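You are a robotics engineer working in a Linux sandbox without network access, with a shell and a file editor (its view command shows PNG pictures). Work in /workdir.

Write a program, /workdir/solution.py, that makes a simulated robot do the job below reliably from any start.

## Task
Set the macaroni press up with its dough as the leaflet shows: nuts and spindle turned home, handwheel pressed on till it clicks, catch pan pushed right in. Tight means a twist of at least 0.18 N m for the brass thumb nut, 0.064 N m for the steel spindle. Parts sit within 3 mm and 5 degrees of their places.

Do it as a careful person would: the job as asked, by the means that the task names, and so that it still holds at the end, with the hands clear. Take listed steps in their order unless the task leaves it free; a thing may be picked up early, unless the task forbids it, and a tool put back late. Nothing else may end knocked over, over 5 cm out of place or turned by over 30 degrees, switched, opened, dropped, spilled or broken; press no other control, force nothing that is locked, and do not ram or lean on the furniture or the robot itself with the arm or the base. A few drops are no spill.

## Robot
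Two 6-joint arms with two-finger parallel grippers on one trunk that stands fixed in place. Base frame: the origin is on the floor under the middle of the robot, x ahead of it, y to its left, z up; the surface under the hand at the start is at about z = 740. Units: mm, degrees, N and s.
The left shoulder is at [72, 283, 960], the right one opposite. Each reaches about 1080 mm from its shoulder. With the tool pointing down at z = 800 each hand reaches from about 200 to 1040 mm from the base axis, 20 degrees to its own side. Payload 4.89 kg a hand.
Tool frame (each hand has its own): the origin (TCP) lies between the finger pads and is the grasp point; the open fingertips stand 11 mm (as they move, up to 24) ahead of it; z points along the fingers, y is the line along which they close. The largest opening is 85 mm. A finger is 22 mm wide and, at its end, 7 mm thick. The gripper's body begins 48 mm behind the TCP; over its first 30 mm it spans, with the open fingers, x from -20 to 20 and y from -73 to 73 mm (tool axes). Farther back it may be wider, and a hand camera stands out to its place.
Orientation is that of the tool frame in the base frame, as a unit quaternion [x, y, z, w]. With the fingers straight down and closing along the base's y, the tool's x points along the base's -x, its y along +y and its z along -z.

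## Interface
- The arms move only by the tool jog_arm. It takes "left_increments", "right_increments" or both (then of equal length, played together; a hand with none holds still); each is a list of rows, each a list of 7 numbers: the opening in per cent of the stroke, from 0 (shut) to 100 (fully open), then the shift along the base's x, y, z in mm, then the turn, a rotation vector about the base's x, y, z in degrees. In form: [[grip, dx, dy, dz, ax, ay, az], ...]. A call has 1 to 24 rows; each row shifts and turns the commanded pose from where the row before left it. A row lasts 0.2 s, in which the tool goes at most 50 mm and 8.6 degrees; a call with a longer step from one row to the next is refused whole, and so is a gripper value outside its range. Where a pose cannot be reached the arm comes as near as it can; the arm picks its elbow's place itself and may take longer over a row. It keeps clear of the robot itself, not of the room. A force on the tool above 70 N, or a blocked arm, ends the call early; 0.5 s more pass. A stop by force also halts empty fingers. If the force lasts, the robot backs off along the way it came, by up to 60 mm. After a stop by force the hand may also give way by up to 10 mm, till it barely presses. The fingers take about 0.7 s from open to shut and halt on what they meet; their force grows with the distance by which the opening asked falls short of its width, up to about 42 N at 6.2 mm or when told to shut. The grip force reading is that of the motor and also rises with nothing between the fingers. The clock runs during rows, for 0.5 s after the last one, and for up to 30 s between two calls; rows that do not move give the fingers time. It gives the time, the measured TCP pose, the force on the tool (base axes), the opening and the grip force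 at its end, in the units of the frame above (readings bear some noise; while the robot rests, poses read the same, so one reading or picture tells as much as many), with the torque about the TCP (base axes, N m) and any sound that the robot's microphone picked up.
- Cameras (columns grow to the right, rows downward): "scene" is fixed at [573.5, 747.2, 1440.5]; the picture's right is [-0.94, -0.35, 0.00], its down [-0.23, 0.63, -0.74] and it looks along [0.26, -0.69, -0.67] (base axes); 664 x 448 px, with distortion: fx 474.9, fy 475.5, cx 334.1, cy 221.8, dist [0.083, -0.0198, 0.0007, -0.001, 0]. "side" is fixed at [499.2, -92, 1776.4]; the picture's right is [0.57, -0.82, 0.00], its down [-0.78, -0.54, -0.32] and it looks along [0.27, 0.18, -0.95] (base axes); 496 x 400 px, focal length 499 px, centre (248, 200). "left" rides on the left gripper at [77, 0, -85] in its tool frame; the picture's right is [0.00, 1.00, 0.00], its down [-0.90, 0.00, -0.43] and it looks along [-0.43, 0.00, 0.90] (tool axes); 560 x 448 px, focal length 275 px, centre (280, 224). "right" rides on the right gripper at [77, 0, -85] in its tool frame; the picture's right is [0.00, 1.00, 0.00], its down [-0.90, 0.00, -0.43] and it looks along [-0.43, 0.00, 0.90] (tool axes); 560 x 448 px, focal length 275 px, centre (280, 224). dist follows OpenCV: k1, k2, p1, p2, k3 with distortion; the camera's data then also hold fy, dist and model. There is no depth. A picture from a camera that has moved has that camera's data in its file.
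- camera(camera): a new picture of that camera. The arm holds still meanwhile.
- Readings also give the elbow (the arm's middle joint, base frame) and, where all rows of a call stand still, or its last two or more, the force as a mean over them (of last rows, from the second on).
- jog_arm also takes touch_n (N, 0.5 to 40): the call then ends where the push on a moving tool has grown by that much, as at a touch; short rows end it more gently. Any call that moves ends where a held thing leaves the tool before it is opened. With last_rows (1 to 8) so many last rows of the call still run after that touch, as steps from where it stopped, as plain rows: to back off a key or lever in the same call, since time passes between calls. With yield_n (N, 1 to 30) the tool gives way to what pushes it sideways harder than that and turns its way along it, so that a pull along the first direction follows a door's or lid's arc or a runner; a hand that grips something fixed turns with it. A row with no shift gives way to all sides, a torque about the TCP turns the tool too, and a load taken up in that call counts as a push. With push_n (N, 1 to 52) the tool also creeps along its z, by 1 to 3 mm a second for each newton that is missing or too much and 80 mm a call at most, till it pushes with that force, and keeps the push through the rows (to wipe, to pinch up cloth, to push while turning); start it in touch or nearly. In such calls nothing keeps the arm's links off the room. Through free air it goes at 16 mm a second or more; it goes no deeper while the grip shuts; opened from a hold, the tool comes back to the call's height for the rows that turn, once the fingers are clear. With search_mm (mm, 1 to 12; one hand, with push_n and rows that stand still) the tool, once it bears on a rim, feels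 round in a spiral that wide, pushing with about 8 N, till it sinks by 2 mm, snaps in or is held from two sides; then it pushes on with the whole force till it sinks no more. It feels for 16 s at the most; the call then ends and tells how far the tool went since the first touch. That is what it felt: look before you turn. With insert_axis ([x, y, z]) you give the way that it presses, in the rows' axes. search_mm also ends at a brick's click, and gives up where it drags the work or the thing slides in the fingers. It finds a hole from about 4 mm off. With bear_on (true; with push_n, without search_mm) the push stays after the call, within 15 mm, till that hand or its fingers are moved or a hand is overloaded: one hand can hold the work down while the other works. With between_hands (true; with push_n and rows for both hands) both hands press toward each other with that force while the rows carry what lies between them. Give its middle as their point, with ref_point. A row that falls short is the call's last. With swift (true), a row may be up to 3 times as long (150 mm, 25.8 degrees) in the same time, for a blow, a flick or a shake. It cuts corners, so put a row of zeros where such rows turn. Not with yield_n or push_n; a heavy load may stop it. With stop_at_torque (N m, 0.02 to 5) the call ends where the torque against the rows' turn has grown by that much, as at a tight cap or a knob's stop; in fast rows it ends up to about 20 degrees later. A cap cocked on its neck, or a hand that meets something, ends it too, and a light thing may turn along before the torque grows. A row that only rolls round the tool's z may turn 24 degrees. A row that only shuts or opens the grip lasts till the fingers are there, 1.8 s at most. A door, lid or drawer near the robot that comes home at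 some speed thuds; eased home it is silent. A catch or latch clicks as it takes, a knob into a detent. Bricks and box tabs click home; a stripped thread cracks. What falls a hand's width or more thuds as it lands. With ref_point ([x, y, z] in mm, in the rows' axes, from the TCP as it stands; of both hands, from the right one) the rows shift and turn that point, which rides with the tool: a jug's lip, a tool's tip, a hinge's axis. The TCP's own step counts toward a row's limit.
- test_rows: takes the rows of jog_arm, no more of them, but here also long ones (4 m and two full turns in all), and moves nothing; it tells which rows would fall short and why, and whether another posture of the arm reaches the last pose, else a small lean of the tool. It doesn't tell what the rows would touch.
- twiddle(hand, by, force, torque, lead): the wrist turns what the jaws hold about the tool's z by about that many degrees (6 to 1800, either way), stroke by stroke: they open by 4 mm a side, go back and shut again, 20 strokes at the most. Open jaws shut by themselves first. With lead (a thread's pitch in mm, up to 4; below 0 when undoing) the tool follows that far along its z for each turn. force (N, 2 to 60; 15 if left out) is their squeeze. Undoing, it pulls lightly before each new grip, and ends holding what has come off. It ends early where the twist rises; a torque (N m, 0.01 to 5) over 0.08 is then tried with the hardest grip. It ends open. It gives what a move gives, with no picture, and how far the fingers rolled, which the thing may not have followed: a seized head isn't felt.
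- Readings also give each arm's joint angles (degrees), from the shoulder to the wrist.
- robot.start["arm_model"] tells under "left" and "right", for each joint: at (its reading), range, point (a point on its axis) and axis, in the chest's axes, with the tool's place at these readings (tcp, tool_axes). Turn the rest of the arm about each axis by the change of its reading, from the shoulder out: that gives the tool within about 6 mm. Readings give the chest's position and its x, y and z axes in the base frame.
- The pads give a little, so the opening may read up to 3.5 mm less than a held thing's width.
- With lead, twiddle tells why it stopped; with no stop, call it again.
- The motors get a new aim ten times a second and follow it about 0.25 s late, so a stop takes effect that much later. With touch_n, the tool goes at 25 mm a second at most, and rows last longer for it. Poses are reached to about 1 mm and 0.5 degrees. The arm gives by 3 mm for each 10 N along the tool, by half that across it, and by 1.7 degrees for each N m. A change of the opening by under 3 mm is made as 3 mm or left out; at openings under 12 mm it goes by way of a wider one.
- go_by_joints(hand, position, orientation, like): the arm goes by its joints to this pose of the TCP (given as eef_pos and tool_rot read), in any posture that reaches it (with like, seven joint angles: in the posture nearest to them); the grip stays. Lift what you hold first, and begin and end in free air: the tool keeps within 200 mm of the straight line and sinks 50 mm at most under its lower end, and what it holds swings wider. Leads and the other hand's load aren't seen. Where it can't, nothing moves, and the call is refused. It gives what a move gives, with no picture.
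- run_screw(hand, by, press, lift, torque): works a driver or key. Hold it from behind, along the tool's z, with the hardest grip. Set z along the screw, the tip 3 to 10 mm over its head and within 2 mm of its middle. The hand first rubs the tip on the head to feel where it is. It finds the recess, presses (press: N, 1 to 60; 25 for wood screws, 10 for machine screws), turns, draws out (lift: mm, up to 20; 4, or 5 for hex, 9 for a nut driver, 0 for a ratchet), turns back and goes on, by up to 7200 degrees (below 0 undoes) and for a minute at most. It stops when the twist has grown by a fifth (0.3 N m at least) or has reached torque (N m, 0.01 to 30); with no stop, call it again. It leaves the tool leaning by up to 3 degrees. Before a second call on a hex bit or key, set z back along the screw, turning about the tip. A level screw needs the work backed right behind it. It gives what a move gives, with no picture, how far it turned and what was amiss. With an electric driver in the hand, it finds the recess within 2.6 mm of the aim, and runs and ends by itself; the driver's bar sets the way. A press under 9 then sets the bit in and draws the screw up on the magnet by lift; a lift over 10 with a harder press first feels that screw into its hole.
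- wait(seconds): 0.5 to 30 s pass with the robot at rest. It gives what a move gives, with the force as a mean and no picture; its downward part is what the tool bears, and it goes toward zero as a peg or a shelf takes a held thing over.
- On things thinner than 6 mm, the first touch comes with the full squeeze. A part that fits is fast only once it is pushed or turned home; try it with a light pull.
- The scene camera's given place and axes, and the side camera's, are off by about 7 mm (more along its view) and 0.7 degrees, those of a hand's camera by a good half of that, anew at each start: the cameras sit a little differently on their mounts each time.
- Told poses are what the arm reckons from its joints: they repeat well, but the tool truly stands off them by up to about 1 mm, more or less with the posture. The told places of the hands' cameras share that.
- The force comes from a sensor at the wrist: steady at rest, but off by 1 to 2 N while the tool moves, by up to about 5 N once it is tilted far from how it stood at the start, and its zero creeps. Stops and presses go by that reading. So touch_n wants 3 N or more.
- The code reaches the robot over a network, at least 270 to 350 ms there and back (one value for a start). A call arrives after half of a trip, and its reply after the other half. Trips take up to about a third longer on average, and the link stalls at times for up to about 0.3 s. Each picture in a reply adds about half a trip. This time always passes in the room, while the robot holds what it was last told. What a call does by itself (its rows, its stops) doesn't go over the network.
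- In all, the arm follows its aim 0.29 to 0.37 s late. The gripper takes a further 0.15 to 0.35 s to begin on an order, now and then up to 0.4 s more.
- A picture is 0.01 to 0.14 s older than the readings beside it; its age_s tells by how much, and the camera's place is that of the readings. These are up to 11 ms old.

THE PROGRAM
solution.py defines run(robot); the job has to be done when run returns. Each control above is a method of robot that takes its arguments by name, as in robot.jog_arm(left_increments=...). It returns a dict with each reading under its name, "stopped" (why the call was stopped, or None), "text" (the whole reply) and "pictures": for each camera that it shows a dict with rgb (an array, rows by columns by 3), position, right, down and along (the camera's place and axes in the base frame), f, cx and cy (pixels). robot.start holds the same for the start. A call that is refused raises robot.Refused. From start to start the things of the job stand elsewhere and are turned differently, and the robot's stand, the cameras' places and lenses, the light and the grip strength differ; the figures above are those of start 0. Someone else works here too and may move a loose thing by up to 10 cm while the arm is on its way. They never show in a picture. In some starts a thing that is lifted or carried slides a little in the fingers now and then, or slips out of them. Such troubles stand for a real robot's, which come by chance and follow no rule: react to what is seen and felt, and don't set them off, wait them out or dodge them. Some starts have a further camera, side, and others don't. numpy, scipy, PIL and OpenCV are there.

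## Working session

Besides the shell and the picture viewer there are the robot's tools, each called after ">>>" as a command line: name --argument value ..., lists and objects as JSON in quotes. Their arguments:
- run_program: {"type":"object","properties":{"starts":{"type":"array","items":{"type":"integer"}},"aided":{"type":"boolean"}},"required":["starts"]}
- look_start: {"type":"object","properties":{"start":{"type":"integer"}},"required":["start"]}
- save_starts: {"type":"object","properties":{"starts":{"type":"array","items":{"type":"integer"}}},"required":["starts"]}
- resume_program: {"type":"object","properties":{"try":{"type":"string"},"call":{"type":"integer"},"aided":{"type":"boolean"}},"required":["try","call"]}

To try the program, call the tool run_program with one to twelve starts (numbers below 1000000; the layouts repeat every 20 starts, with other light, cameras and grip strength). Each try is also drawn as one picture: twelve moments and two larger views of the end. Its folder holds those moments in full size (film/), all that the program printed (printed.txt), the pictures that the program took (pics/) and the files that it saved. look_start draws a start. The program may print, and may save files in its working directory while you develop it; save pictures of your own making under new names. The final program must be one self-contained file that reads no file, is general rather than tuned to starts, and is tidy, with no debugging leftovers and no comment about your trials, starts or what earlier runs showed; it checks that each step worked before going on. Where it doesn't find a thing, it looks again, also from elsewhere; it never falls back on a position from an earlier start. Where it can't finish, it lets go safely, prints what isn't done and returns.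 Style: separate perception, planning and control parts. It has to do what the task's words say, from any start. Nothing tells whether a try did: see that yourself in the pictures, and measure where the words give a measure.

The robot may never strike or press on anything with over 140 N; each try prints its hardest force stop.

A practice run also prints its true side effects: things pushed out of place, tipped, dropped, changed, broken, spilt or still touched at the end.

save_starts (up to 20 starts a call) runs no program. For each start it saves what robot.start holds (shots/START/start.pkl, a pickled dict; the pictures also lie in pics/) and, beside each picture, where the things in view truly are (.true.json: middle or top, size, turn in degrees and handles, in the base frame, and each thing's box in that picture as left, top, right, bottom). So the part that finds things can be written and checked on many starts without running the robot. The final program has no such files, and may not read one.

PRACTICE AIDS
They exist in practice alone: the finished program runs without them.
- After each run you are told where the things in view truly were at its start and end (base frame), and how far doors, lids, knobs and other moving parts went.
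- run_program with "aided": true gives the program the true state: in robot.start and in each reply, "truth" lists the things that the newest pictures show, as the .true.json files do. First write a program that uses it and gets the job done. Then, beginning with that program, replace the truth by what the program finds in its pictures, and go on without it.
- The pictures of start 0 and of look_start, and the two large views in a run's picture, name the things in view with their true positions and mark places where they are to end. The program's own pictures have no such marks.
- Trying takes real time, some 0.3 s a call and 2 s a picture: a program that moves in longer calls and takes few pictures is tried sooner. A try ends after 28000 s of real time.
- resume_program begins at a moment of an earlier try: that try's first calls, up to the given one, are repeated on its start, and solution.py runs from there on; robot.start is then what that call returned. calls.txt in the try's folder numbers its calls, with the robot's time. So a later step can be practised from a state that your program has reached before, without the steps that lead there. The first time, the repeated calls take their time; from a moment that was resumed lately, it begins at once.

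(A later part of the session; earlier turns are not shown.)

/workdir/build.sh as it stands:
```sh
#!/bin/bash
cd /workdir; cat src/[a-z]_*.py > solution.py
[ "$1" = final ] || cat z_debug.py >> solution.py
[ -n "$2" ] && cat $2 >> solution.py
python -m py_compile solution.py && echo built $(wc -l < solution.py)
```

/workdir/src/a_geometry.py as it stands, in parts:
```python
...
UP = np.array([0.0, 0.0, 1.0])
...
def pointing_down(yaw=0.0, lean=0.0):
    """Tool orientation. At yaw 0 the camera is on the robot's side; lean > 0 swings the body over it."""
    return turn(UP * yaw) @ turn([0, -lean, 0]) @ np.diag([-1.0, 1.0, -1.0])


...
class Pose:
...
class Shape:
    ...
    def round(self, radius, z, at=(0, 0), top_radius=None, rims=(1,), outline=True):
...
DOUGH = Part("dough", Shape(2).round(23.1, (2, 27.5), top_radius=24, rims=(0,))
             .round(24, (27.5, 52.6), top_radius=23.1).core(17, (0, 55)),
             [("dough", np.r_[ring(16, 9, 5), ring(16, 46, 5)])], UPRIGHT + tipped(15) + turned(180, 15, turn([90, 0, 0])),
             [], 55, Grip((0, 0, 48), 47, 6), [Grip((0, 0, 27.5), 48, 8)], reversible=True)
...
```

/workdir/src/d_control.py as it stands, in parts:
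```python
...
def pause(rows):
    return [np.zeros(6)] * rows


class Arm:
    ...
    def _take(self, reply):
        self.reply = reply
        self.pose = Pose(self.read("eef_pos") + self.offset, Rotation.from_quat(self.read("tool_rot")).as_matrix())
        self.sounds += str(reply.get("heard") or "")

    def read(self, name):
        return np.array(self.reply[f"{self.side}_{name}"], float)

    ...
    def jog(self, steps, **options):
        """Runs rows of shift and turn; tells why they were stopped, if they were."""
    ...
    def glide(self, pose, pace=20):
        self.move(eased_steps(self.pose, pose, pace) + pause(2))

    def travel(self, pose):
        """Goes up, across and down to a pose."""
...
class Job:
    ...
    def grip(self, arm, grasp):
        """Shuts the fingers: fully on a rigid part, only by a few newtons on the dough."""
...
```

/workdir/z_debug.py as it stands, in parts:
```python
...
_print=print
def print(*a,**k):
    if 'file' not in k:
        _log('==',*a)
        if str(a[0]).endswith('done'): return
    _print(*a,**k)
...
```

>>> run_program --starts '[42,59,41]' --aided true

```text
start 42: the program ran to its end; ended at 296 s after 117 calls; force stops 0; side effects: none; picture: runs/021_start42/film.png
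truly, at the start (base frame, mm): red press stand middle [683.0, -131.0, 837.0], turned -164.0 degrees; brass macaroni die middle [592.0, 73.0, 757.0], turned -154.0 degrees; steel barrel middle [791.0, 34.0, 786.0], turned -137.0 degrees; pasta dough middle [649.0, 177.0, 776.0], turned -48.0 degrees; white plunger middle [701.0, 64.0, 763.0], turned -86.0 degrees; red press bridge middle [580.0, -352.0, 756.0], turned 87.0 degrees; steel catch pan middle [764.0, 200.0, 759.0], turned -101.0 degrees; brass thumb nut middle [677.0, -273.0, 757.0], turned -127.0 degrees; brass thumb nut middle [667.0, -424.0, 757.0], turned 137.0 degrees; steel spindle middle [759.0, -413.0, 792.0], turned -89.0 degrees; black handwheel middle [777.0, -342.0, 762.0], turned 97.0 degrees; fittings board middle [677.0, -360.0, 759.0], turned -89.0 degrees; dough board middle [696.0, 108.0, 744.0], turned -86.0 degrees; red napkin middle [669.0, -658.0, 758.0], its own corners [[664.0, -743.0, 741.0], [583.0, -625.0, 741.0], [612.0, -613.0, 741.0], [769.0, -625.0, 741.0]], 29% lying open
truly, at the end (base frame, mm): red press stand middle [683.0, -131.0, 837.0], turned -164.0 degrees; brass macaroni die middle [592.0, 73.0, 757.0], turned -154.0 degrees; steel barrel middle [791.0, 34.0, 786.0], turned -137.0 degrees; pasta dough middle [655.0, 180.0, 776.0], turned -45.0 degrees; white plunger middle [701.0, 64.0, 763.0], turned -86.0 degrees; red press bridge middle [580.0, -352.0, 756.0], turned 87.0 degrees; steel catch pan middle [764.0, 200.0, 759.0], turned -101.0 degrees; brass thumb nut middle [677.0, -273.0, 757.0], turned -127.0 degrees; brass thumb nut middle [667.0, -424.0, 757.0], turned 137.0 degrees; steel spindle middle [759.0, -413.0, 792.0], turned -89.0 degrees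; black handwheel middle [777.0, -342.0, 762.0], turned 97.0 degrees; dough board middle [696.0, 108.0, 744.0], turned -86.0 degrees; blue t-shirt middle [697.0, 455.0, 784.0], its own corners (two of the hem, then the upper outer ends) [[809.0, 458.0, 743.0], [695.0, 455.0, 741.0], [797.0, 526.0, 741.0], [773.0, 395.0, 741.0]], the middle of its top edge [574.0, 486.0, 743.0], 12% lying open; press leaflet middle [958.0, 92.0, 873.0], turned -87.0 degrees; fittings board middle [677.0, -360.0, 759.0], turned -89.0 degrees; red napkin middle [669.0, -658.0, 758.0], its own corners [[664.0, -743.0, 741.0], [583.0, -625.0, 741.0], [612.0, -613.0, 741.0], [769.0, -625.0, 741.0]], 29% lying open
45 44.5/2.4 44.5/2.1(-0)(-0) 44.5/2.2(-1)
45 44.5/2.5 44.5/1.6(1)(1) 44.5/1.7(1)
45 45.5/1.8 45.5/0.7(0)(0) 45.5/1.1(-0)
44.5 44.0/2.8 44.0/2.2(0)(-0) 44.0/2.3(-0)
44.5 43.5/2.9 43.2/2.4(-6)(-7) 43.2/2.5(-7)
44.5 47.2/1.8! 44.8/1.7(0)(0) 44.8/0.9(1)
45 44.5/1.7 44.5/1.6(0)(0) 44.5/1.2(1)
44 44.5/1.2! 44.5/1.3(1)(1) 44.5/0.2(1)
45 43.5/2.5 43.5/1.3(-0)(-0) 43.5/2.0(-0)
44 54.0/0.8! 44.5/0.1(-150)(-150) 44.5/0.0(-25)
44.5 44.8/1.5 44.8/0.7(-1)(-2) 44.8/0.6(-2)
44.5 44.8/0.9 44.8/0.7!(-2)(-51) 44.8/0.4(-26)

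start 59: the program ran to its end; ended at 267 s after 105 calls; force stops 0; side effects: none; picture: runs/021_start59/film.png
truly, at the start (base frame, mm): red press stand middle [780.0, -85.0, 837.0], turned -87.0 degrees; brass macaroni die middle [657.0, 71.0, 757.0], turned 96.0 degrees; steel barrel middle [848.0, 124.0, 786.0], turned -69.0 degrees; pasta dough middle [612.0, 217.0, 776.0], turned 67.0 degrees; white plunger middle [733.0, 117.0, 763.0], turned -89.0 degrees; red press bridge middle [610.0, -310.0, 755.0], turned 123.0 degrees; steel catch pan middle [786.0, 215.0, 759.0], turned -89.0 degrees; brass thumb nut middle [742.0, -317.0, 757.0], turned -145.0 degrees; brass thumb nut middle [689.0, -439.0, 748.0], turned 117.0 degrees; steel spindle middle [820.0, -365.0, 792.0], turned -90.0 degrees; black handwheel middle [805.0, -298.0, 762.0], turned 85.0 degrees; dough board middle [730.0, 162.0, 744.0], turned -89.0 degrees; fittings board middle [740.0, -310.0, 759.0], turned -90.0 degrees; blue t-shirt middle [747.0, 505.0, 784.0], its own corners (two of the hem, then the upper outer ends) [[859.0, 508.0, 743.0], [745.0, 505.0, 741.0], [847.0, 576.0, 741.0], [823.0, 445.0, 741.0]], the middle of its top edge [624.0, 536.0, 743.0], 12% lying open
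truly, at the end (base frame, mm): red press stand middle [780.0, -85.0, 837.0], turned -87.0 degrees; brass macaroni die middle [657.0, 71.0, 757.0], turned 96.0 degrees; steel barrel middle [848.0, 124.0, 786.0], turned -69.0 degrees; pasta dough middle [563.0, 225.0, 764.0], turned 89.0 degrees; white plunger middle [733.0, 117.0, 763.0], turned -89.0 degrees; red press bridge middle [610.0, -310.0, 755.0], turned 123.0 degrees; steel catch pan middle [786.0, 215.0, 759.0], turned -89.0 degrees; brass thumb nut middle [742.0, -317.0, 757.0], turned -145.0 degrees; brass thumb nut middle [689.0, -439.0, 748.0], turned 117.0 degrees; steel spindle middle [820.0, -365.0, 792.0], turned -90.0 degrees; black handwheel middle [805.0, -298.0, 762.0], turned 85.0 degrees; dough board middle [730.0, 162.0, 744.0], turned -89.0 degrees; blue t-shirt middle [747.0, 505.0, 784.0], its own corners (two of the hem, then the upper outer ends) [[859.0, 508.0, 743.0], [745.0, 505.0, 741.0], [847.0, 576.0, 741.0], [823.0, 445.0, 741.0]], the middle of its top edge [624.0, 536.0, 743.0], 12% lying open; fittings board middle [740.0, -310.0, 759.0], turned -90.0 degrees; press leaflet middle [1015.0, 108.0, 873.0], turned -90.0 degrees
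45 45.1/0.1 45.1/0.6!(-0)(-1) 45.1/0.6(-28)
45 45.6/0.3 45.1/0.0(-151)(-151) 45.1/0.1(-25)
45 45.6/0.1 45.6/0.1(-150)(-150) 45.6/0.0(-25)
44.5 43.2/1.6 43.2/1.3(0)(0) 43.2/1.8(-1)
44.5 43.2/1.9 43.2/1.3(1)(1) 43.2/1.4(1)
44.5 43.2/1.8 43.2/1.2(1)(1) 43.2/1.6(-3)
45 45.1/0.3 45.1/0.0(-150)(-150) 45.1/0.1(-25)
44 43.2/1.4 42.9/0.1!(-85)(-86) 43.2/1.8(-26)
45 45.1/0.7 44.8/0.0(-150)(-150) 44.8/0.0(-25)
44 43.2/1.7 42.9/1.4(-0)(-0) 42.9/1.4(1)
44.5 43.2/1.9 43.2/1.6(0)(0) 45.6/0.1!(-37)

start 41: the program ran to its end; ended at 261 s after 98 calls; force stops 0; side effects: none; picture: runs/021_start41/film.png
truly, at the start (base frame, mm): red press stand middle [593.0, -23.0, 837.0], turned -7.0 degrees; brass macaroni die middle [491.0, 165.0, 757.0], turned 83.0 degrees; steel barrel middle [668.0, 176.0, 786.0], turned -95.0 degrees; pasta dough middle [494.0, 260.0, 776.0], turned 179.0 degrees; white plunger middle [586.0, 184.0, 763.0], turned -95.0 degrees; red press bridge middle [501.0, -274.0, 756.0], turned -78.0 degrees; steel catch pan middle [637.0, 291.0, 759.0], turned 49.0 degrees; brass thumb nut middle [551.0, -159.0, 752.0], turned -114.0 degrees; brass thumb nut middle [552.0, -280.0, 757.0], turned 72.0 degrees; steel spindle middle [679.0, -293.0, 792.0], turned -78.0 degrees; black handwheel middle [669.0, -216.0, 762.0], turned 43.0 degrees; dough board middle [588.0, 229.0, 744.0], turned -95.0 degrees; fittings board middle [589.0, -256.0, 759.0], turned -78.0 degrees; press leaflet middle [849.0, 148.0, 873.0], turned -96.0 degrees; blue t-shirt middle [598.0, 554.0, 784.0], its own corners (two of the hem, then the upper outer ends) [[709.0, 558.0, 743.0], [595.0, 555.0, 741.0], [698.0, 625.0, 741.0], [673.0, 495.0, 741.0]],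 the middle of its top edge [475.0, 586.0, 743.0], 12% lying open
truly, at the end (base frame, mm): red press stand middle [593.0, -23.0, 837.0], turned -7.0 degrees; brass macaroni die middle [492.0, 165.0, 757.0], turned 83.0 degrees; steel barrel middle [668.0, 176.0, 786.0], turned -95.0 degrees; pasta dough middle [438.0, 36.0, 763.0], turned 70.0 degrees; white plunger middle [586.0, 184.0, 763.0], turned -95.0 degrees; red press bridge middle [501.0, -274.0, 756.0], turned -78.0 degrees; steel catch pan middle [637.0, 291.0, 759.0], turned 49.0 degrees; brass thumb nut middle [551.0, -159.0, 752.0], turned -114.0 degrees; brass thumb nut middle [552.0, -280.0, 757.0], turned 72.0 degrees; steel spindle middle [679.0, -293.0, 792.0], turned -78.0 degrees; black handwheel middle [669.0, -216.0, 762.0], turned 43.0 degrees; dough board middle [588.0, 229.0, 744.0], turned -95.0 degrees; fittings board middle [589.0, -256.0, 759.0], turned -78.0 degrees; blue t-shirt middle [598.0, 554.0, 784.0], its own corners (two of the hem, then the upper outer ends) [[709.0, 558.0, 743.0], [595.0, 555.0, 741.0], [698.0, 625.0, 741.0], [673.0, 495.0, 741.0]], the middle of its top edge [475.0, 586.0, 743.0], 12% lying open; press leaflet middle [849.0, 148.0, 873.0], turned -96.0 degrees
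45 44.5/2.1 44.5/2.3(0)(0) 44.5/1.4(1)
45 44.9/1.8 44.9/2.0(-1)(-1) 44.9/1.6(0)
45 44.9/2.3 43.9/0.1!(-151)(-151) 44.5/0.3(-30)
44.5 46.2/0.8 44.9/0.1(-154)(-154) 44.9/0.0(-29)
44.5 43.5/2.0 43.5/2.0(-6)(-5) 43.5/2.7(-5)
44.5 44.5/2.7 43.9/2.0(-4)(-4) 43.9/1.4(-4)
45 45.2/1.0 45.2/0.9(-4)(-4) 45.2/1.1(-4)
44 44.9/0.0! 44.5/0.0(-154)(-154) 44.5/0.0(-29)
45 44.9/0.7 44.9/0.0!(-24)(-24) 44.5/0.1(-30)
44 43.9/1.4 43.5/0.1!(-162)(-163) 43.5/0.1(-38)
```

```bash
cd /workdir && head -c 600 runs/018_start42/calls.txt; echo; sed -n 17,50p runs/018_start42/calls.txt | cut -c1-200; grep -B2 -A2 "w54.0" runs/021_start42/log.txt | cut -c1-230;  grep -B2 -A2 "w47.2/44" runs/021_start42/log.txt | cut -c1-230; grep -B2 -A2 "w50.8" runs/015_start40/log.txt | cut -c1-230
```

```text
1 4.4 s jog_arm
2 5.8 s jog_arm
3 7.7 s jog_arm
4 9.4 s jog_arm
5 12.0 s jog_arm
6 13.7 s jog_arm
7 14.9 s jog_arm
8 16.1 s jog_arm
9 17.2 s jog_arm
10 18.4 s jog_arm
11 19.5 s jog_arm
12 21.2 s jog_arm
13 23.1 s jog_arm
14 25.1 s jog_arm
15 27.2 s jog_arm
16 28.8 s jog_arm
17 29.9 s jog_arm
18 31.5 s jog_arm
19 33.3 s jog_arm
20 34.7 s jog_arm
21 35.9 s jog_arm
22 37.5 s jog_arm
23 38.6 s jog_arm
24 40.1 s jog_arm
25 41.9 s jog_arm
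26 43.4 s jog_arm
27 44.6 s jog_arm
28 46.1 s jog_arm
29 47.3 s jog_arm
30 48.6 s jog_arm
31 50.4 s jog_arm
32 51.9 s jog_arm
33 53.1 s jog_arm
34 54.7 s jog_arm
3
17 29.9 s jog_arm
18 31.5 s jog_arm
19 33.3 s jog_arm
20 34.7 s jog_arm
21 35.9 s jog_arm
22 37.5 s jog_arm
23 38.6 s jog_arm
24 40.1 s jog_arm
25 41.9 s jog_arm
26 43.4 s jog_arm
27 44.6 s jog_arm
28 46.1 s jog_arm
29 47.3 s jog_arm
30 48.6 s jog_arm
31 50.4 s jog_arm
32 51.9 s jog_arm
33 53.1 s jog_arm
34 54.7 s jog_arm
35 55.8 s jog_arm
36 57.3 s jog_arm
37 59.1 s jog_arm
38 60.5 s jog_arm
39 61.6 s jog_arm
40 63.1 s jog_arm
41 64.3 s jog_arm
42 65.8 s jog_arm
43 67.6 s jog_arm
44 69.6 s jog_arm
45 70.7 s jog_arm
46 72.3 s jog_arm
47 73.4 s jog_arm
48 75.0 s jog_arm
49 76.8 s jog_arm
50 78.8 s jog_arm
 228.3   jog l n3  p[648.9 179.5 792.3] roll-10 w62.5/62 ff0.0 F[-0.1  0.2  0.8] Mz0.02  
 230.1   jog l n1  p[649.  179.4 792.4] roll-10 w47.5/47 ff0.0 F[0.4 0.2 1.1] Mz0.02  
 231.9   jog l n1  p[649.  179.9 791.6] roll-10 w54.0/44 ff0.8 F[0.7 0.3 1.2] Mz0.02 stopped in row 1 (left hand): the held thing left the tool; the commanded pose is now the measured one 
 236.3   jog l n17  p[589.3  79.6 941.8] roll-50 w44.5/44 ff0.1 F[-0.4 -0.1  0.1] Mz0.0  
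 241.2   jog l n20  p[589.4  79.7 941.8] roll-50 w44.5/44 ff0.0 F[-0.2  0.2 -0.2] Mz0.0  
 128.5   jog l n4  p[648.8 178.5 792.1] roll-10 w62.5/62 ff0.0 F[0.6 0.7 0.4] Mz0.01  
 130.1   jog l n1  p[648.8 178.5 792.1] roll-10 w48.5/48 ff0.1 F[0.3 0.6 0.2] Mz0.02  
 132.1   jog l n1  p[648.5 178.4 791.6] roll-10 w47.2/44 ff1.8 F[0.7 0.2 0.7] Mz0.0 stopped in row 1 (left hand): the held thing left the tool; the commanded pose is now the measured one 
 136.5   jog l n17  p[588.9  78.2 941.5] roll-50 w44.8/44 ff1.7 F[ 0.4  0.9 -0.7] Mz0.01  
 141.4   jog l n20  p[589.   78.2 941.5] roll-50 w44.8/44 ff1.6 F[ 0.5  0.7 -0.6] Mz0.0  
  15.7   jog l n1  p[698.4 353.4 811.9] roll6 w42.4/44 ff2.2 F[0.3 0.1 0.6] Mz0.0  
  17.1   jog l n2  p[698.4 353.4 811.9] roll6 w42.4/44 ff2.2 F[0.2 0.1 0.5] Mz-0.01  
  18.5   jog l n1  p[698.3 353.4 811.9] roll6 w50.8/41 ff0.0 F[0.  0.1 0.2] Mz-0.02 stopped in row 1 (left hand): the held thing left the tool; the commanded pose is now the measured one 
  19.9   jog l n2  p[698.3 353.4 812.4] roll6 w41.6/41 ff3.2 F[ 0.4 -0.1  1.4] Mz-0.01  
  21.8   jog l n5  p[698.1 353.6 832.1] roll6 w41.6/41 ff2.8 F[ 0.1  0.3 -1.9] Mz-0.02  
```

```bash
cd /workdir && python - <<'E'
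import re
for st in (42,59):
    T=[float(l.split()[1]) for l in open(f'runs/018_start{st}/calls.txt')]
    D=[b-a for a,b in zip([0]+T,T)]
    L=open(f'runs/018_start{st}/printed.txt').read().split('\n')
    print(st,'free',[round(d,1) for d in D[1:13]])
    k=15
    for line in L[1:3]:
        for item in [w for w in line.split()[1:] if w!='D']:
            print([round(d,1) for d in D[k:k+6]],item); k+=6
        k+=5
E
```

```text
42 free [1.4, 1.9, 1.7, 2.6, 1.7, 1.2, 1.2, 1.1, 1.2, 1.1, 1.7, 1.9]
[1.6, 1.1, 1.6, 1.8, 1.4, 1.2] 45.5/0.7,41.2/3.6>41.2/4.5
[1.6, 1.1, 1.5, 1.8, 1.5, 1.2] 45.2/1.1,41.2/4.5>41.2/3.1
[1.5, 1.2, 1.3, 1.8, 1.5, 1.2] 45.2/1.3,41.5/2.6>41.5/2.8
[1.6, 1.1, 1.5, 1.8, 1.4, 1.1] 46.0/0.4,41.5/3.5>41.5/3.0
[1.5, 1.2, 1.5, 1.8, 2.0, 1.1] 45.5/0.6,42.5/0.0!>42.8/0.5
[1.6, 1.1, 1.6, 1.8, 2.0, 1.1] 42.8/0.9,40.5/0.8!>40.5/1.0
[1.6, 1.2, 1.5, 1.8, 1.5, 1.2] 40.5/0.9,36.5/4.5>36.5/4.5
[1.6, 1.1, 1.6, 1.7, 1.5, 1.2] 40.5/1.7,36.5/5.2>36.5/4.9
[1.6, 1.1, 1.4, 2.0, 2.2, 1.2] 41.5/0.0!,38.8/10.1!>37.2/2.7
[1.5, 1.2, 1.3, 1.8, 1.5, 1.2] 40.5/0.9,36.0/3.7>36.0/3.8
[1.5, 1.2, 1.6, 1.7, 1.6, 1.2] 40.0/1.4,36.8/2.9>36.8/3.1
[1.5, 1.1, 1.6, 1.7, 1.6, 1.2] 40.8/0.2,36.5/3.3>36.5/3.3
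[1.6, 1.2, 1.3, 1.8, 1.5, 1.2] 40.8/0.4,36.5/2.9>36.5/3.6
[1.5, 1.2, 1.6, 1.8, 1.5, 1.2] 40.5/1.2,36.0/3.6>36.0/3.7
[1.5, 1.2, 1.5, 1.8, 1.6, 1.1] 45.2/1.5,40.8/3.3>40.8/3.2
[1.6, 1.2, 1.9, 1.8, 1.5, 1.2] 45.2/0.9,41.5/2.7>41.5/2.4
[1.6, 1.1, 1.4, 1.8, 1.5, 1.2] 46.0/0.7,41.2/2.8>41.2/3.1
[1.5, 1.2, 1.5, 1.8, 1.5, 1.2] 45.5/1.0,41.2/3.4>41.2/3.9
[1.6, 1.1, 1.6, 1.8, 2.0, 1.1] 45.2/0.9,42.5/1.7!>42.5/1.5
[1.6, 1.1, 1.6, 1.7, 1.7, 1.2] 45.2/0.0,41.5/1.3>41.5/2.1
[1.7, 1.2, 1.3, 1.8, 1.7, 1.2] 45.5/0.1,41.2/2.2>41.2/2.0
[1.4, 1.1, 1.3, 1.8, 1.7, 1.2] 45.2/0.0,42.5/1.6>42.5/1.4
[1.6, 1.1, 1.6, 1.7, 1.9, 1.1] 45.2/0.1,51.5/0.0!>42.5/1.0
[1.6, 1.2, 1.5, 1.8, 2.0, 1.1] 42.8/1.4,40.5/1.0!>40.5/0.9
[1.6, 1.1, 1.6, 1.7, 1.6, 1.2] 40.5/0.7,36.5/4.5>36.5/4.7
[1.5, 1.2, 1.5, 1.8, 2.1, 1.2] 40.8/1.2,37.5/3.3!>37.2/1.8
[1.7, 1.2, 1.5, 1.8, 1.8, 1.1] 40.0/0.0,36.5/2.5>36.5/3.2
[1.6, 1.1, 1.5, 1.8, 1.8, 1.1] 40.0/0.0,36.0/3.4>36.0/3.7
59 free [1.5, 2.1, 2.4, 2.6, 1.8, 1.2, 1.2, 1.1, 1.2, 1.2, 1.8, 2.1]
[1.8, 1.2, 1.3, 1.9, 2.2, 1.2] 45.9/1.1,40.8/3.8>40.8/4.5
[1.8, 1.1, 1.4, 1.9, 1.8, 1.2] 45.9/1.2,42.4/3.3!>42.4/2.4
[1.4, 1.2, 1.5, 1.8, 1.6, 1.2] 45.6/0.3,40.5/4.2>40.8/4.3
[1.6, 1.1, 1.4, 1.9, 1.5, 1.2] 45.6/0.9,40.8/3.7>40.8/3.7
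[1.6, 1.1, 1.6, 1.9, 1.5, 1.2] 45.6/1.2,40.8/4.2>40.8/4.3
[1.8, 1.2, 1.5, 1.8, 2.1, 1.2] 45.6/0.5,42.1/0.1!>42.4/0.8
[1.5, 1.2, 1.4, 1.8, 1.7, 1.1] 43.2/0.7,38.3/3.3>38.3/3.8
[1.6, 1.2, 1.6, 1.8, 2.3, 1.2] 43.2/0.8,40.0/0.5!>40.0/0.4
[1.6, 1.2, 1.5, 1.9, 1.9, 1.2] 40.0/0.9,37.3/1.8!>37.3/1.3
[1.5, 1.2, 1.3, 1.9, 1.8, 1.2] 40.0/0.0,36.5/1.6>36.5/1.6
[1.6, 1.2, 1.4, 1.8, 1.9, 1.1] 40.5/0.0,36.5/1.4>36.5/2.0
[1.6, 1.2, 1.6, 1.8, 1.8, 1.2] 40.5/0.0,36.5/1.8>36.5/1.7
[1.6, 1.1, 1.4, 1.8, 1.9, 1.2] 40.5/0.1,36.5/2.1>36.5/2.0
[1.5, 1.2, 1.6, 1.9, 1.8, 1.2] 40.5/0.0,36.5/2.0>36.5/1.8
[1.6, 1.2, 1.4, 1.8, 2.0, 1.2] 45.6/0.7,42.4/0.9!>42.1/0.6
[1.6, 1.1, 1.6, 1.8, 1.9, 1.2] 43.2/0.6,40.0/0.0!>40.5/0.8
[1.4, 1.1, 1.6, 1.9, 1.5, 1.2] 40.5/1.4,35.6/5.2>35.6/5.2
[1.8, 1.2, 1.6, 1.8, 1.9, 1.2] 40.8/1.2,37.5/2.5!>37.3/1.1
[1.6, 1.1, 1.6, 1.8, 1.6, 1.2] 36.5/1.9,34.3/4.6>34.3/4.4
[1.5, 1.2, 1.6, 1.9, 1.3, 1.2] 36.5/2.2,34.3/4.2>34.3/4.2
[1.6, 1.1, 1.6, 1.8, 1.6, 1.2] 36.5/2.2,34.3/3.9>34.3/4.2
[1.6, 1.2, 1.5, 1.9, 1.5, 1.2] 38.1/0.1,33.2/5.4>33.5/5.4
[1.6, 1.2, 1.3, 1.9, 1.5, 1.2] 36.5/1.9,34.3/4.2>34.3/3.9
[1.8, 1.2, 1.6, 1.8, 1.4, 1.1] 38.1/0.0,33.2/5.3>33.5/5.5
[1.6, 1.2, 1.3, 1.9, 1.6, 1.1] 36.5/1.6,34.3/4.0>34.3/4.0
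[1.6, 1.2, 1.6, 1.8, 1.5, 1.2] 36.5/2.2,34.3/4.1>34.3/4.5
[1.6, 1.2, 1.5, 1.9, 1.3, 1.2] 38.1/0.0,33.5/6.3>33.5/6.1
[1.6, 1.2, 1.5, 1.9, 2.1, 1.1] 37.5/1.0,35.1/1.5!>34.8/0.8
```

```bash
cd /workdir && cat > x_step.py <<'E'

def run(robot):
    T=[0]
    def go(o,dz=0,n=1,**k):
        r=robot.jog_arm(left_increments=[[100*o/85,0,0,dz,0,0,0]]*n,**k); d=r['time_s']-T[0]; T[0]=r['time_s']; return d,r['left_gripper_width'],r['left_finger_force']
    for step in (2.2,3.05,3.3,3.6,4,4.5,5,6,8):
        out=[];mv=[]
        for i in range(4):
            go(62); go(48); d,w,f=go(48-step); out.append(f'{d:.1f}/{w}')
        for i in range(4):
            go(62); go(48); d,w,f=go(48-step,dz=(-1)**i*1.0); w2=go(48-step)[1]; mv.append(f'{d:.1f}/{w}>{w2}')
        _print(step,' '.join(out),'| moving',' '.join(mv))
E
./build.sh debug x_step.py
```

```text
built 1680
```

>>> run_program --starts '[59]'

```text
start 59: the program ran to its end; ended at 393 s after 252 calls; force stops 0; side effects: none; picture: runs/022_start59/film.png
truly, at the start (base frame, mm): red press stand middle [780.0, -85.0, 837.0], turned -87.0 degrees; brass macaroni die middle [657.0, 71.0, 757.0], turned 96.0 degrees; steel barrel middle [848.0, 124.0, 786.0], turned -69.0 degrees; pasta dough middle [612.0, 217.0, 776.0], turned 67.0 degrees; white plunger middle [733.0, 117.0, 763.0], turned -89.0 degrees; red press bridge middle [610.0, -310.0, 755.0], turned 123.0 degrees; steel catch pan middle [786.0, 215.0, 759.0], turned -89.0 degrees; brass thumb nut middle [742.0, -317.0, 757.0], turned -145.0 degrees; brass thumb nut middle [689.0, -439.0, 748.0], turned 117.0 degrees; steel spindle middle [820.0, -365.0, 792.0], turned -90.0 degrees; black handwheel middle [805.0, -298.0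, 762.0], turned 85.0 degrees; dough board middle [730.0, 162.0, 744.0], turned -89.0 degrees; fittings board middle [740.0, -310.0, 759.0], turned -90.0 degrees; blue t-shirt middle [747.0, 505.0, 784.0], its own corners (two of the hem, then the upper outer ends) [[859.0, 508.0, 743.0], [745.0, 505.0, 741.0], [847.0, 576.0, 741.0], [823.0, 445.0, 741.0]], the middle of its top edge [624.0, 536.0, 743.0], 12% lying open
truly, at the end (base frame, mm): red press stand middle [780.0, -85.0, 837.0], turned -87.0 degrees; brass macaroni die middle [657.0, 71.0, 757.0], turned 96.0 degrees; steel barrel middle [848.0, 124.0, 786.0], turned -69.0 degrees; pasta dough middle [612.0, 217.0, 776.0], turned 67.0 degrees; white plunger middle [733.0, 117.0, 763.0], turned -89.0 degrees; red press bridge middle [610.0, -310.0, 755.0], turned 123.0 degrees; steel catch pan middle [786.0, 215.0, 759.0], turned -89.0 degrees; brass thumb nut middle [742.0, -317.0, 757.0], turned -145.0 degrees; brass thumb nut middle [689.0, -439.0, 748.0], turned 117.0 degrees; steel spindle middle [820.0, -365.0, 792.0], turned -90.0 degrees; black handwheel middle [805.0, -298.0, 762.0], turned 85.0 degrees; dough board middle [730.0, 162.0, 744.0], turned -89.0 degrees; fittings board middle [740.0, -310.0, 759.0], turned -90.0 degrees; blue t-shirt middle [747.0, 505.0, 784.0], its own corners (two of the hem, then the upper outer ends) [[859.0, 508.0, 743.0], [745.0, 505.0, 741.0], [847.0, 576.0, 741.0], [823.0, 445.0, 741.0]], the middle of its top edge [624.0, 536.0, 743.0], 12% lying open
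2.2 1.9/45.1 1.9/45.1 1.9/45.1 1.8/45.1 | moving 1.8/45.1>45.1 1.9/45.1>45.1 1.8/45.1>45.1 1.9/45.1>45.1
3.05 1.9/45.1 1.8/45.1 1.8/45.1 1.8/45.1 | moving 1.8/45.6>45.6 1.9/45.6>45.6 1.9/45.6>45.6 1.8/45.6>45.6
3.3 1.9/44.3 1.8/44.3 1.8/44.3 1.8/44.3 | moving 1.9/44.3>44.3 1.9/44.3>44.3 1.9/44.3>44.3 1.9/44.3>44.3
3.6 1.8/44.3 1.8/44.3 1.9/44.3 1.9/44.3 | moving 1.4/44.3>44.3 1.4/44.3>44.3 1.3/44.3>44.3 1.3/44.3>44.3
4 1.5/44.3 1.5/44.3 1.6/44.3 1.6/44.3 | moving 1.8/44.3>44.3 1.4/44.3>44.3 1.6/44.3>44.3 1.4/44.3>44.3
4.5 1.6/43.5 1.6/43.5 1.6/43.5 1.6/43.5 | moving 1.5/43.5>43.5 1.6/43.5>43.5 1.6/43.5>43.5 1.6/43.5>43.5
5 1.6/42.9 1.4/42.9 1.6/42.9 1.3/42.9 | moving 1.6/42.9>42.9 1.6/42.9>42.9 1.4/42.9>42.9 1.5/42.9>42.9
6 1.6/41.6 1.4/41.6 1.4/41.6 1.4/41.6 | moving 1.4/42.1>42.1 1.6/42.1>42.1 1.6/42.1>42.1 1.6/42.1>42.1
8 1.6/40.0 1.6/40.0 1.6/40.0 1.6/40.0 | moving 1.5/40.0>40.0 1.7/40.0>40.0 1.4/40.0>40.0 1.6/40.0>40.0
```

```bash
cd /workdir
cat > x_dough.py <<'E'

def run(robot):
    job=Job(robot); arm=job.left; arm.scene.stand=None
    job.scene.risk=lambda *a,**k:0
    def tr(): return [t for t in arm.reply['truth'] if 'dough' in t['name'] and 'board' not in t['name']][0]
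    base=np.array(tr()['centre'],float)-UP*27.5
    arm.opening=67
    arm.travel(Pose(base+UP*120,pointing_down(0)))
    def go(o):
        t=arm.reply['time_s']; arm.opening=o; st=arm.jog(pause(1))
        return f'{arm.read("gripper_width")}/{arm.read("finger_force")}'+('!' if st else '')+('L' if arm.reply['time_s']-t>1.72 else '')
    for yaw in (0,90):
        R=pointing_down(yaw); d=0; arm.opening=67
        base=np.r_[tr()['centre'][:2],base[2]]
        arm.glide(Pose(base+UP*85,R)); arm.glide(Pose(base+UP*DOUGH.grip.level,R),10)
        out=[]
        for i in range(12):
            go(55-d)
            a=go(FIRST-d); b=go(FIRST-d-STEP); f=arm.read('finger_force')
            out.append(f'{a},{b}')
            if f<1.3: d+=3; out.append('D')
        _print(yaw,' '.join(out))
        go(67); go(67); arm.glide(Pose(base+UP*85,R))
FIRST=45.4; STEP=4.2
E
./build.sh debug x_dough.py
```

```text
built 1692
```

>>> run_program --starts '[42,59]' --aided true

```text
start 42: the program ran to its end; ended at 140 s after 83 calls; force stops 0; side effects: press dough broken; picture: runs/023_start42/film.png
truly, at the start (base frame, mm): red press stand middle [683.0, -131.0, 837.0], turned -164.0 degrees; brass macaroni die middle [592.0, 73.0, 757.0], turned -154.0 degrees; steel barrel middle [791.0, 34.0, 786.0], turned -137.0 degrees; pasta dough middle [649.0, 177.0, 776.0], turned -48.0 degrees; white plunger middle [701.0, 64.0, 763.0], turned -86.0 degrees; red press bridge middle [580.0, -352.0, 756.0], turned 87.0 degrees; steel catch pan middle [764.0, 200.0, 759.0], turned -101.0 degrees; brass thumb nut middle [677.0, -273.0, 757.0], turned -127.0 degrees; brass thumb nut middle [667.0, -424.0, 757.0], turned 137.0 degrees; steel spindle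 middle [759.0, -413.0, 792.0], turned -89.0 degrees; black handwheel middle [777.0, -342.0, 762.0], turned 97.0 degrees; fittings board middle [677.0, -360.0, 759.0], turned -89.0 degrees; dough board middle [696.0, 108.0, 744.0], turned -86.0 degrees; red napkin middle [669.0, -658.0, 758.0], its own corners [[664.0, -743.0, 741.0], [583.0, -625.0, 741.0], [612.0, -613.0, 741.0], [769.0, -625.0, 741.0]], 29% lying open
truly, at the end (base frame, mm): red press stand middle [683.0, -131.0, 837.0], turned -164.0 degrees; brass macaroni die middle [592.0, 73.0, 757.0], turned -154.0 degrees; steel barrel middle [791.0, 34.0, 786.0], turned -137.0 degrees; pasta dough middle [649.0, 177.0, 776.0], turned -45.0 degrees; white plunger middle [701.0, 64.0, 763.0], turned -86.0 degrees; red press bridge middle [580.0, -352.0, 756.0], turned 87.0 degrees; steel catch pan middle [764.0, 200.0, 759.0], turned -101.0 degrees; brass thumb nut middle [677.0, -273.0, 757.0], turned -127.0 degrees; brass thumb nut middle [667.0, -424.0, 757.0], turned 137.0 degrees; steel spindle middle [759.0, -413.0, 792.0], turned -89.0 degrees; black handwheel middle [777.0, -342.0, 762.0], turned 97.0 degrees; dough board middle [696.0, 108.0, 744.0], turned -86.0 degrees; blue t-shirt middle [697.0, 455.0, 784.0], its own corners (two of the hem, then the upper outer ends) [[809.0, 458.0, 743.0], [695.0, 455.0, 741.0], [797.0, 526.0, 741.0], [773.0, 395.0, 741.0]], the middle of its top edge [574.0, 486.0, 743.0], 12% lying open; press leaflet middle [958.0, 92.0, 873.0], turned -87.0 degrees; fittings board middle [677.0, -360.0, 759.0], turned -89.0 degrees; red napkin middle [669.0, -658.0, 758.0], its own corners [[664.0, -743.0, 741.0], [583.0, -625.0, 741.0], [612.0, -613.0, 741.0], [769.0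, -625.0, 741.0]], 29% lying open
0 45.5/1.3,42.0/0.7!L D 43.2/0.8,42.5/12.0! 42.5/0.8,37.5/5.0 42.5/1.1,37.5/5.1 42.5/1.4L,37.5/4.5 42.8/0.7,37.5/5.2 42.8/0.5,37.5/5.0 42.8/0.8,42.0/13.6! 43.2/0.3,37.2/5.7 42.5/0.9,37.2/5.2 42.5/1.5,37.5/5.1 42.5/0.7,37.5/4.6
90 45.5/0.9,40.5/4.1 45.2/1.2,42.0/0.6!L D 42.8/1.4,39.5/10.6!L 42.5/0.0,38.8/2.6 42.8/0.1,38.0/3.1 42.8/0.0,42.5/0.1!L D 38.8/1.6,35.2/7.6L 39.5/1.2L,36.0/1.6!L 39.5/0.1,34.8/3.5 39.5/0.1,34.5/2.8L 39.5/0.0,35.2/2.7 40.0/0.0,35.5/2.3

start 59: the program ran to its end; ended at 140 s after 83 calls; force stops 0; side effects: press dough broken; picture: runs/023_start59/film.png
truly, at the start (base frame, mm): red press stand middle [780.0, -85.0, 837.0], turned -87.0 degrees; brass macaroni die middle [657.0, 71.0, 757.0], turned 96.0 degrees; steel barrel middle [848.0, 124.0, 786.0], turned -69.0 degrees; pasta dough middle [612.0, 217.0, 776.0], turned 67.0 degrees; white plunger middle [733.0, 117.0, 763.0], turned -89.0 degrees; red press bridge middle [610.0, -310.0, 755.0], turned 123.0 degrees; steel catch pan middle [786.0, 215.0, 759.0], turned -89.0 degrees; brass thumb nut middle [742.0, -317.0, 757.0], turned -145.0 degrees; brass thumb nut middle [689.0, -439.0, 748.0], turned 117.0 degrees; steel spindle middle [820.0, -365.0, 792.0], turned -90.0 degrees; black handwheel middle [805.0, -298.0, 762.0], turned 85.0 degrees; dough board middle [730.0, 162.0, 744.0], turned -89.0 degrees; fittings board middle [740.0, -310.0, 759.0], turned -90.0 degrees; blue t-shirt middle [747.0, 505.0, 784.0], its own corners (two of the hem, then the upper outer ends) [[859.0, 508.0, 743.0], [745.0, 505.0, 741.0], [847.0, 576.0, 741.0], [823.0, 445.0, 741.0]], the middle of its top edge [624.0, 536.0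, 743.0], 12% lying open
truly, at the end (base frame, mm): red press stand middle [780.0, -85.0, 837.0], turned -87.0 degrees; brass macaroni die middle [657.0, 71.0, 757.0], turned 96.0 degrees; steel barrel middle [848.0, 124.0, 786.0], turned -69.0 degrees; pasta dough middle [612.0, 217.0, 776.0], turned 63.0 degrees; white plunger middle [733.0, 117.0, 763.0], turned -89.0 degrees; red press bridge middle [610.0, -310.0, 755.0], turned 123.0 degrees; steel catch pan middle [786.0, 215.0, 759.0], turned -89.0 degrees; brass thumb nut middle [742.0, -317.0, 757.0], turned -145.0 degrees; brass thumb nut middle [689.0, -439.0, 748.0], turned 117.0 degrees; steel spindle middle [820.0, -365.0, 792.0], turned -90.0 degrees; black handwheel middle [805.0, -298.0, 762.0], turned 85.0 degrees; dough board middle [730.0, 162.0, 744.0], turned -89.0 degrees; blue t-shirt middle [747.0, 505.0, 784.0], its own corners (two of the hem, then the upper outer ends) [[859.0, 508.0, 743.0], [745.0, 505.0, 741.0], [847.0, 576.0, 741.0], [823.0, 445.0, 741.0]], the middle of its top edge [624.0, 536.0, 743.0], 12% lying open; fittings board middle [740.0, -310.0, 759.0], turned -90.0 degrees; press leaflet middle [1015.0, 108.0, 873.0], turned -90.0 degrees
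0 45.6/0.9,40.0/5.8 45.9/0.7,41.6/3.8! 45.6/0.7L,40.0/4.9 45.9/0.9,41.6/3.5! 45.6/1.1,39.7/4.8 45.6/0.7,41.3/3.8! 45.9/0.1,41.6/2.6 45.6/0.2,39.7/4.1 45.6/0.0,41.6/0.3!L D 43.2/0.1,40.5/11.3! 42.4/0.0,36.7/2.4 42.9/0.1,38.3/1.3
90 45.1/0.8,42.4/1.4!L 45.1/0.2,41.6/1.5L 45.6/0.4,40.5/2.5L 45.1/0.0,41.6/0.7!L D 42.9/1.2,41.6/7.6! 42.9/0.7,36.5/5.6 42.4/0.7,42.1/9.1! 42.4/0.3,36.7/5.5 42.9/0.3,38.9/0.8!L D 40.0/0.7,34.0/7.9 40.0/0.2,35.6/4.5! 39.7/0.8,35.9/1.0!L D
```

```bash
cd /workdir && python - <<'E'
s=open('x_dough.py').read()
s=s.replace("""            a=go(FIRST-d); b=go(FIRST-d-STEP); f=arm.read('finger_force')
            out.append(f'{a},{b}')
""","""            go(FIRST-d); t=arm.reply['time_s']
            arm._take(robot.jog_arm(left_increments=[[100*(FIRST-d-o)/85,0,0,0,0,0,0] for o in RAMP]))
            a=f'{arm.reply["time_s"]-t:.1f}s:{arm.read("gripper_width")}'+('!' if arm.reply['stopped'] else '')
            b=go(FIRST-d-RAMP[-1]); f=arm.read('finger_force')
            out.append(f'{a},{b}')
""").replace("FIRST=45.4; STEP=4.2","FIRST=48.2; RAMP=np.arange(1,13)*0.52")
open('x_dough.py','w').write(s)
E
./build.sh debug x_dough.py
```

```text
built 1695
```

>>> run_program --starts '[42,59]' --aided true

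```text
start 42: the program ran to its end; ended at 218 s after 107 calls; force stops 0; side effects: press dough broken; picture: runs/024_start42/film.png
truly, at the start (base frame, mm): red press stand middle [683.0, -131.0, 837.0], turned -164.0 degrees; brass macaroni die middle [592.0, 73.0, 757.0], turned -154.0 degrees; steel barrel middle [791.0, 34.0, 786.0], turned -137.0 degrees; pasta dough middle [649.0, 177.0, 776.0], turned -48.0 degrees; white plunger middle [701.0, 64.0, 763.0], turned -86.0 degrees; red press bridge middle [580.0, -352.0, 756.0], turned 87.0 degrees; steel catch pan middle [764.0, 200.0, 759.0], turned -101.0 degrees; brass thumb nut middle [677.0, -273.0, 757.0], turned -127.0 degrees; brass thumb nut middle [667.0, -424.0, 757.0], turned 137.0 degrees; steel spindle middle [759.0, -413.0, 792.0], turned -89.0 degrees; black handwheel middle [777.0, -342.0, 762.0], turned 97.0 degrees; fittings board middle [677.0, -360.0, 759.0], turned -89.0 degrees; dough board middle [696.0, 108.0, 744.0], turned -86.0 degrees; red napkin middle [669.0, -658.0, 758.0], its own corners [[664.0, -743.0, 741.0], [583.0, -625.0, 741.0], [612.0, -613.0, 741.0], [769.0, -625.0, 741.0]], 29% lying open
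truly, at the end (base frame, mm): red press stand middle [683.0, -131.0, 837.0], turned -164.0 degrees; brass macaroni die middle [592.0, 73.0, 757.0], turned -154.0 degrees; steel barrel middle [791.0, 34.0, 786.0], turned -137.0 degrees; pasta dough middle [650.0, 177.0, 776.0], turned -45.0 degrees; white plunger middle [701.0, 64.0, 763.0], turned -86.0 degrees; red press bridge middle [580.0, -352.0, 756.0], turned 87.0 degrees; steel catch pan middle [764.0, 200.0, 759.0], turned -101.0 degrees; brass thumb nut middle [677.0, -273.0, 757.0], turned -127.0 degrees; brass thumb nut middle [667.0, -424.0, 757.0], turned 137.0 degrees; steel spindle middle [759.0, -413.0, 792.0], turned -89.0 degrees; black handwheel middle [777.0, -342.0, 762.0], turned 97.0 degrees; dough board middle [696.0, 108.0, 744.0], turned -86.0 degrees; blue t-shirt middle [697.0, 455.0, 784.0], its own corners (two of the hem, then the upper outer ends) [[809.0, 458.0, 743.0], [695.0, 455.0, 741.0], [797.0, 526.0, 741.0], [773.0, 395.0, 741.0]], the middle of its top edge [574.0, 486.0, 743.0], 12% lying open; press leaflet middle [958.0, 92.0, 873.0], turned -87.0 degrees; fittings board middle [677.0, -360.0, 759.0], turned -89.0 degrees; red napkin middle [669.0, -658.0, 758.0], its own corners [[664.0, -743.0, 741.0], [583.0, -625.0, 741.0], [612.0, -613.0, 741.0], [769.0, -625.0, 741.0]], 29% lying open
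0 4.7s:43.2!,42.8/1.7 3.4s:41.5,41.5/1.9 3.3s:42.8,42.8/1.3 3.4s:40.8,40.8/2.2 3.3s:41.5,41.5/2.2 3.6s:40.8,40.8/2.0 3.4s:41.2,41.2/1.8 3.4s:42.5,42.5/1.2 D 3.5s:37.2,37.2/6.2 3.9s:40.0,40.0/2.2 4.2s:39.2,39.2/2.7 4.5s:40.0,40.0/1.3
90 3.4s:43.2,43.2/1.7 3.6s:42.8,42.8/1.8 4.5s:43.5!,40.8/4.3 3.3s:41.5,41.5/2.5 4.0s:42.5!,42.5/0.9 D 3.8s:39.5,39.5/2.8 4.0s:39.5,39.5/2.7 4.2s:39.5,39.5/3.7 4.4s:39.5,39.5/2.8 4.0s:39.5,39.5/3.0 4.4s:39.5,39.5/3.9 3.7s:37.5,38.0/5.2

start 59: the program ran to its end; ended at 221 s after 107 calls; force stops 0; side effects: press dough broken; picture: runs/024_start59/film.png
truly, at the start (base frame, mm): red press stand middle [780.0, -85.0, 837.0], turned -87.0 degrees; brass macaroni die middle [657.0, 71.0, 757.0], turned 96.0 degrees; steel barrel middle [848.0, 124.0, 786.0], turned -69.0 degrees; pasta dough middle [612.0, 217.0, 776.0], turned 67.0 degrees; white plunger middle [733.0, 117.0, 763.0], turned -89.0 degrees; red press bridge middle [610.0, -310.0, 755.0], turned 123.0 degrees; steel catch pan middle [786.0, 215.0, 759.0], turned -89.0 degrees; brass thumb nut middle [742.0, -317.0, 757.0], turned -145.0 degrees; brass thumb nut middle [689.0, -439.0, 748.0], turned 117.0 degrees; steel spindle middle [820.0, -365.0, 792.0], turned -90.0 degrees; black handwheel middle [805.0, -298.0, 762.0], turned 85.0 degrees; dough board middle [730.0, 162.0, 744.0], turned -89.0 degrees; fittings board middle [740.0, -310.0, 759.0], turned -90.0 degrees; blue t-shirt middle [747.0, 505.0, 784.0], its own corners (two of the hem, then the upper outer ends) [[859.0, 508.0, 743.0], [745.0, 505.0, 741.0], [847.0, 576.0, 741.0], [823.0, 445.0, 741.0]], the middle of its top edge [624.0, 536.0, 743.0], 12% lying open
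truly, at the end (base frame, mm): red press stand middle [780.0, -85.0, 837.0], turned -87.0 degrees; brass macaroni die middle [657.0, 71.0, 757.0], turned 96.0 degrees; steel barrel middle [848.0, 124.0, 786.0], turned -69.0 degrees; pasta dough middle [611.0, 217.0, 776.0], turned 63.0 degrees; white plunger middle [733.0, 117.0, 763.0], turned -89.0 degrees; red press bridge middle [610.0, -310.0, 755.0], turned 123.0 degrees; steel catch pan middle [786.0, 215.0, 759.0], turned -89.0 degrees; brass thumb nut middle [742.0, -317.0, 757.0], turned -145.0 degrees; brass thumb nut middle [689.0, -439.0, 748.0], turned 117.0 degrees; steel spindle middle [820.0, -365.0, 792.0], turned -90.0 degrees; black handwheel middle [805.0, -298.0, 762.0], turned 85.0 degrees; dough board middle [730.0, 162.0, 744.0], turned -89.0 degrees; blue t-shirt middle [747.0, 505.0, 784.0], its own corners (two of the hem, then the upper outer ends) [[859.0, 508.0, 743.0], [745.0, 505.0, 741.0], [847.0, 576.0, 741.0], [823.0, 445.0, 741.0]], the middle of its top edge [624.0, 536.0, 743.0], 12% lying open; fittings board middle [740.0, -310.0, 759.0], turned -90.0 degrees; press leaflet middle [1015.0, 108.0, 873.0], turned -90.0 degrees
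0 3.4s:43.2,43.2/1.9 4.3s:42.9!,42.9/0.8 D 4.0s:39.7,39.7/3.1 3.8s:38.9,38.9/3.7 4.1s:39.2!,39.2/1.2 D 4.6s:36.7!,35.6/2.1L 3.8s:36.5!,35.9/1.3 3.8s:34.8,34.8/2.2 3.6s:35.1,35.1/1.6 3.4s:35.1,35.1/2.5 3.3s:34.8,34.8/2.7 3.6s:34.8,34.8/2.1
90 3.6s:42.4,42.4/2.2 4.9s:41.3,41.3/2.5 3.4s:41.6,41.6/2.3 3.6s:42.1,42.1/2.4 4.0s:41.6,41.6/1.8 4.0s:42.1!,42.4/0.6 D 5.6s:38.3,38.3/3.5 4.4s:40.0!,39.7/1.1 D 3.8s:35.1,35.1/5.8 3.6s:36.7,36.7/3.7 3.8s:34.8,34.8/6.9 4.2s:36.5,36.5/3.5
```

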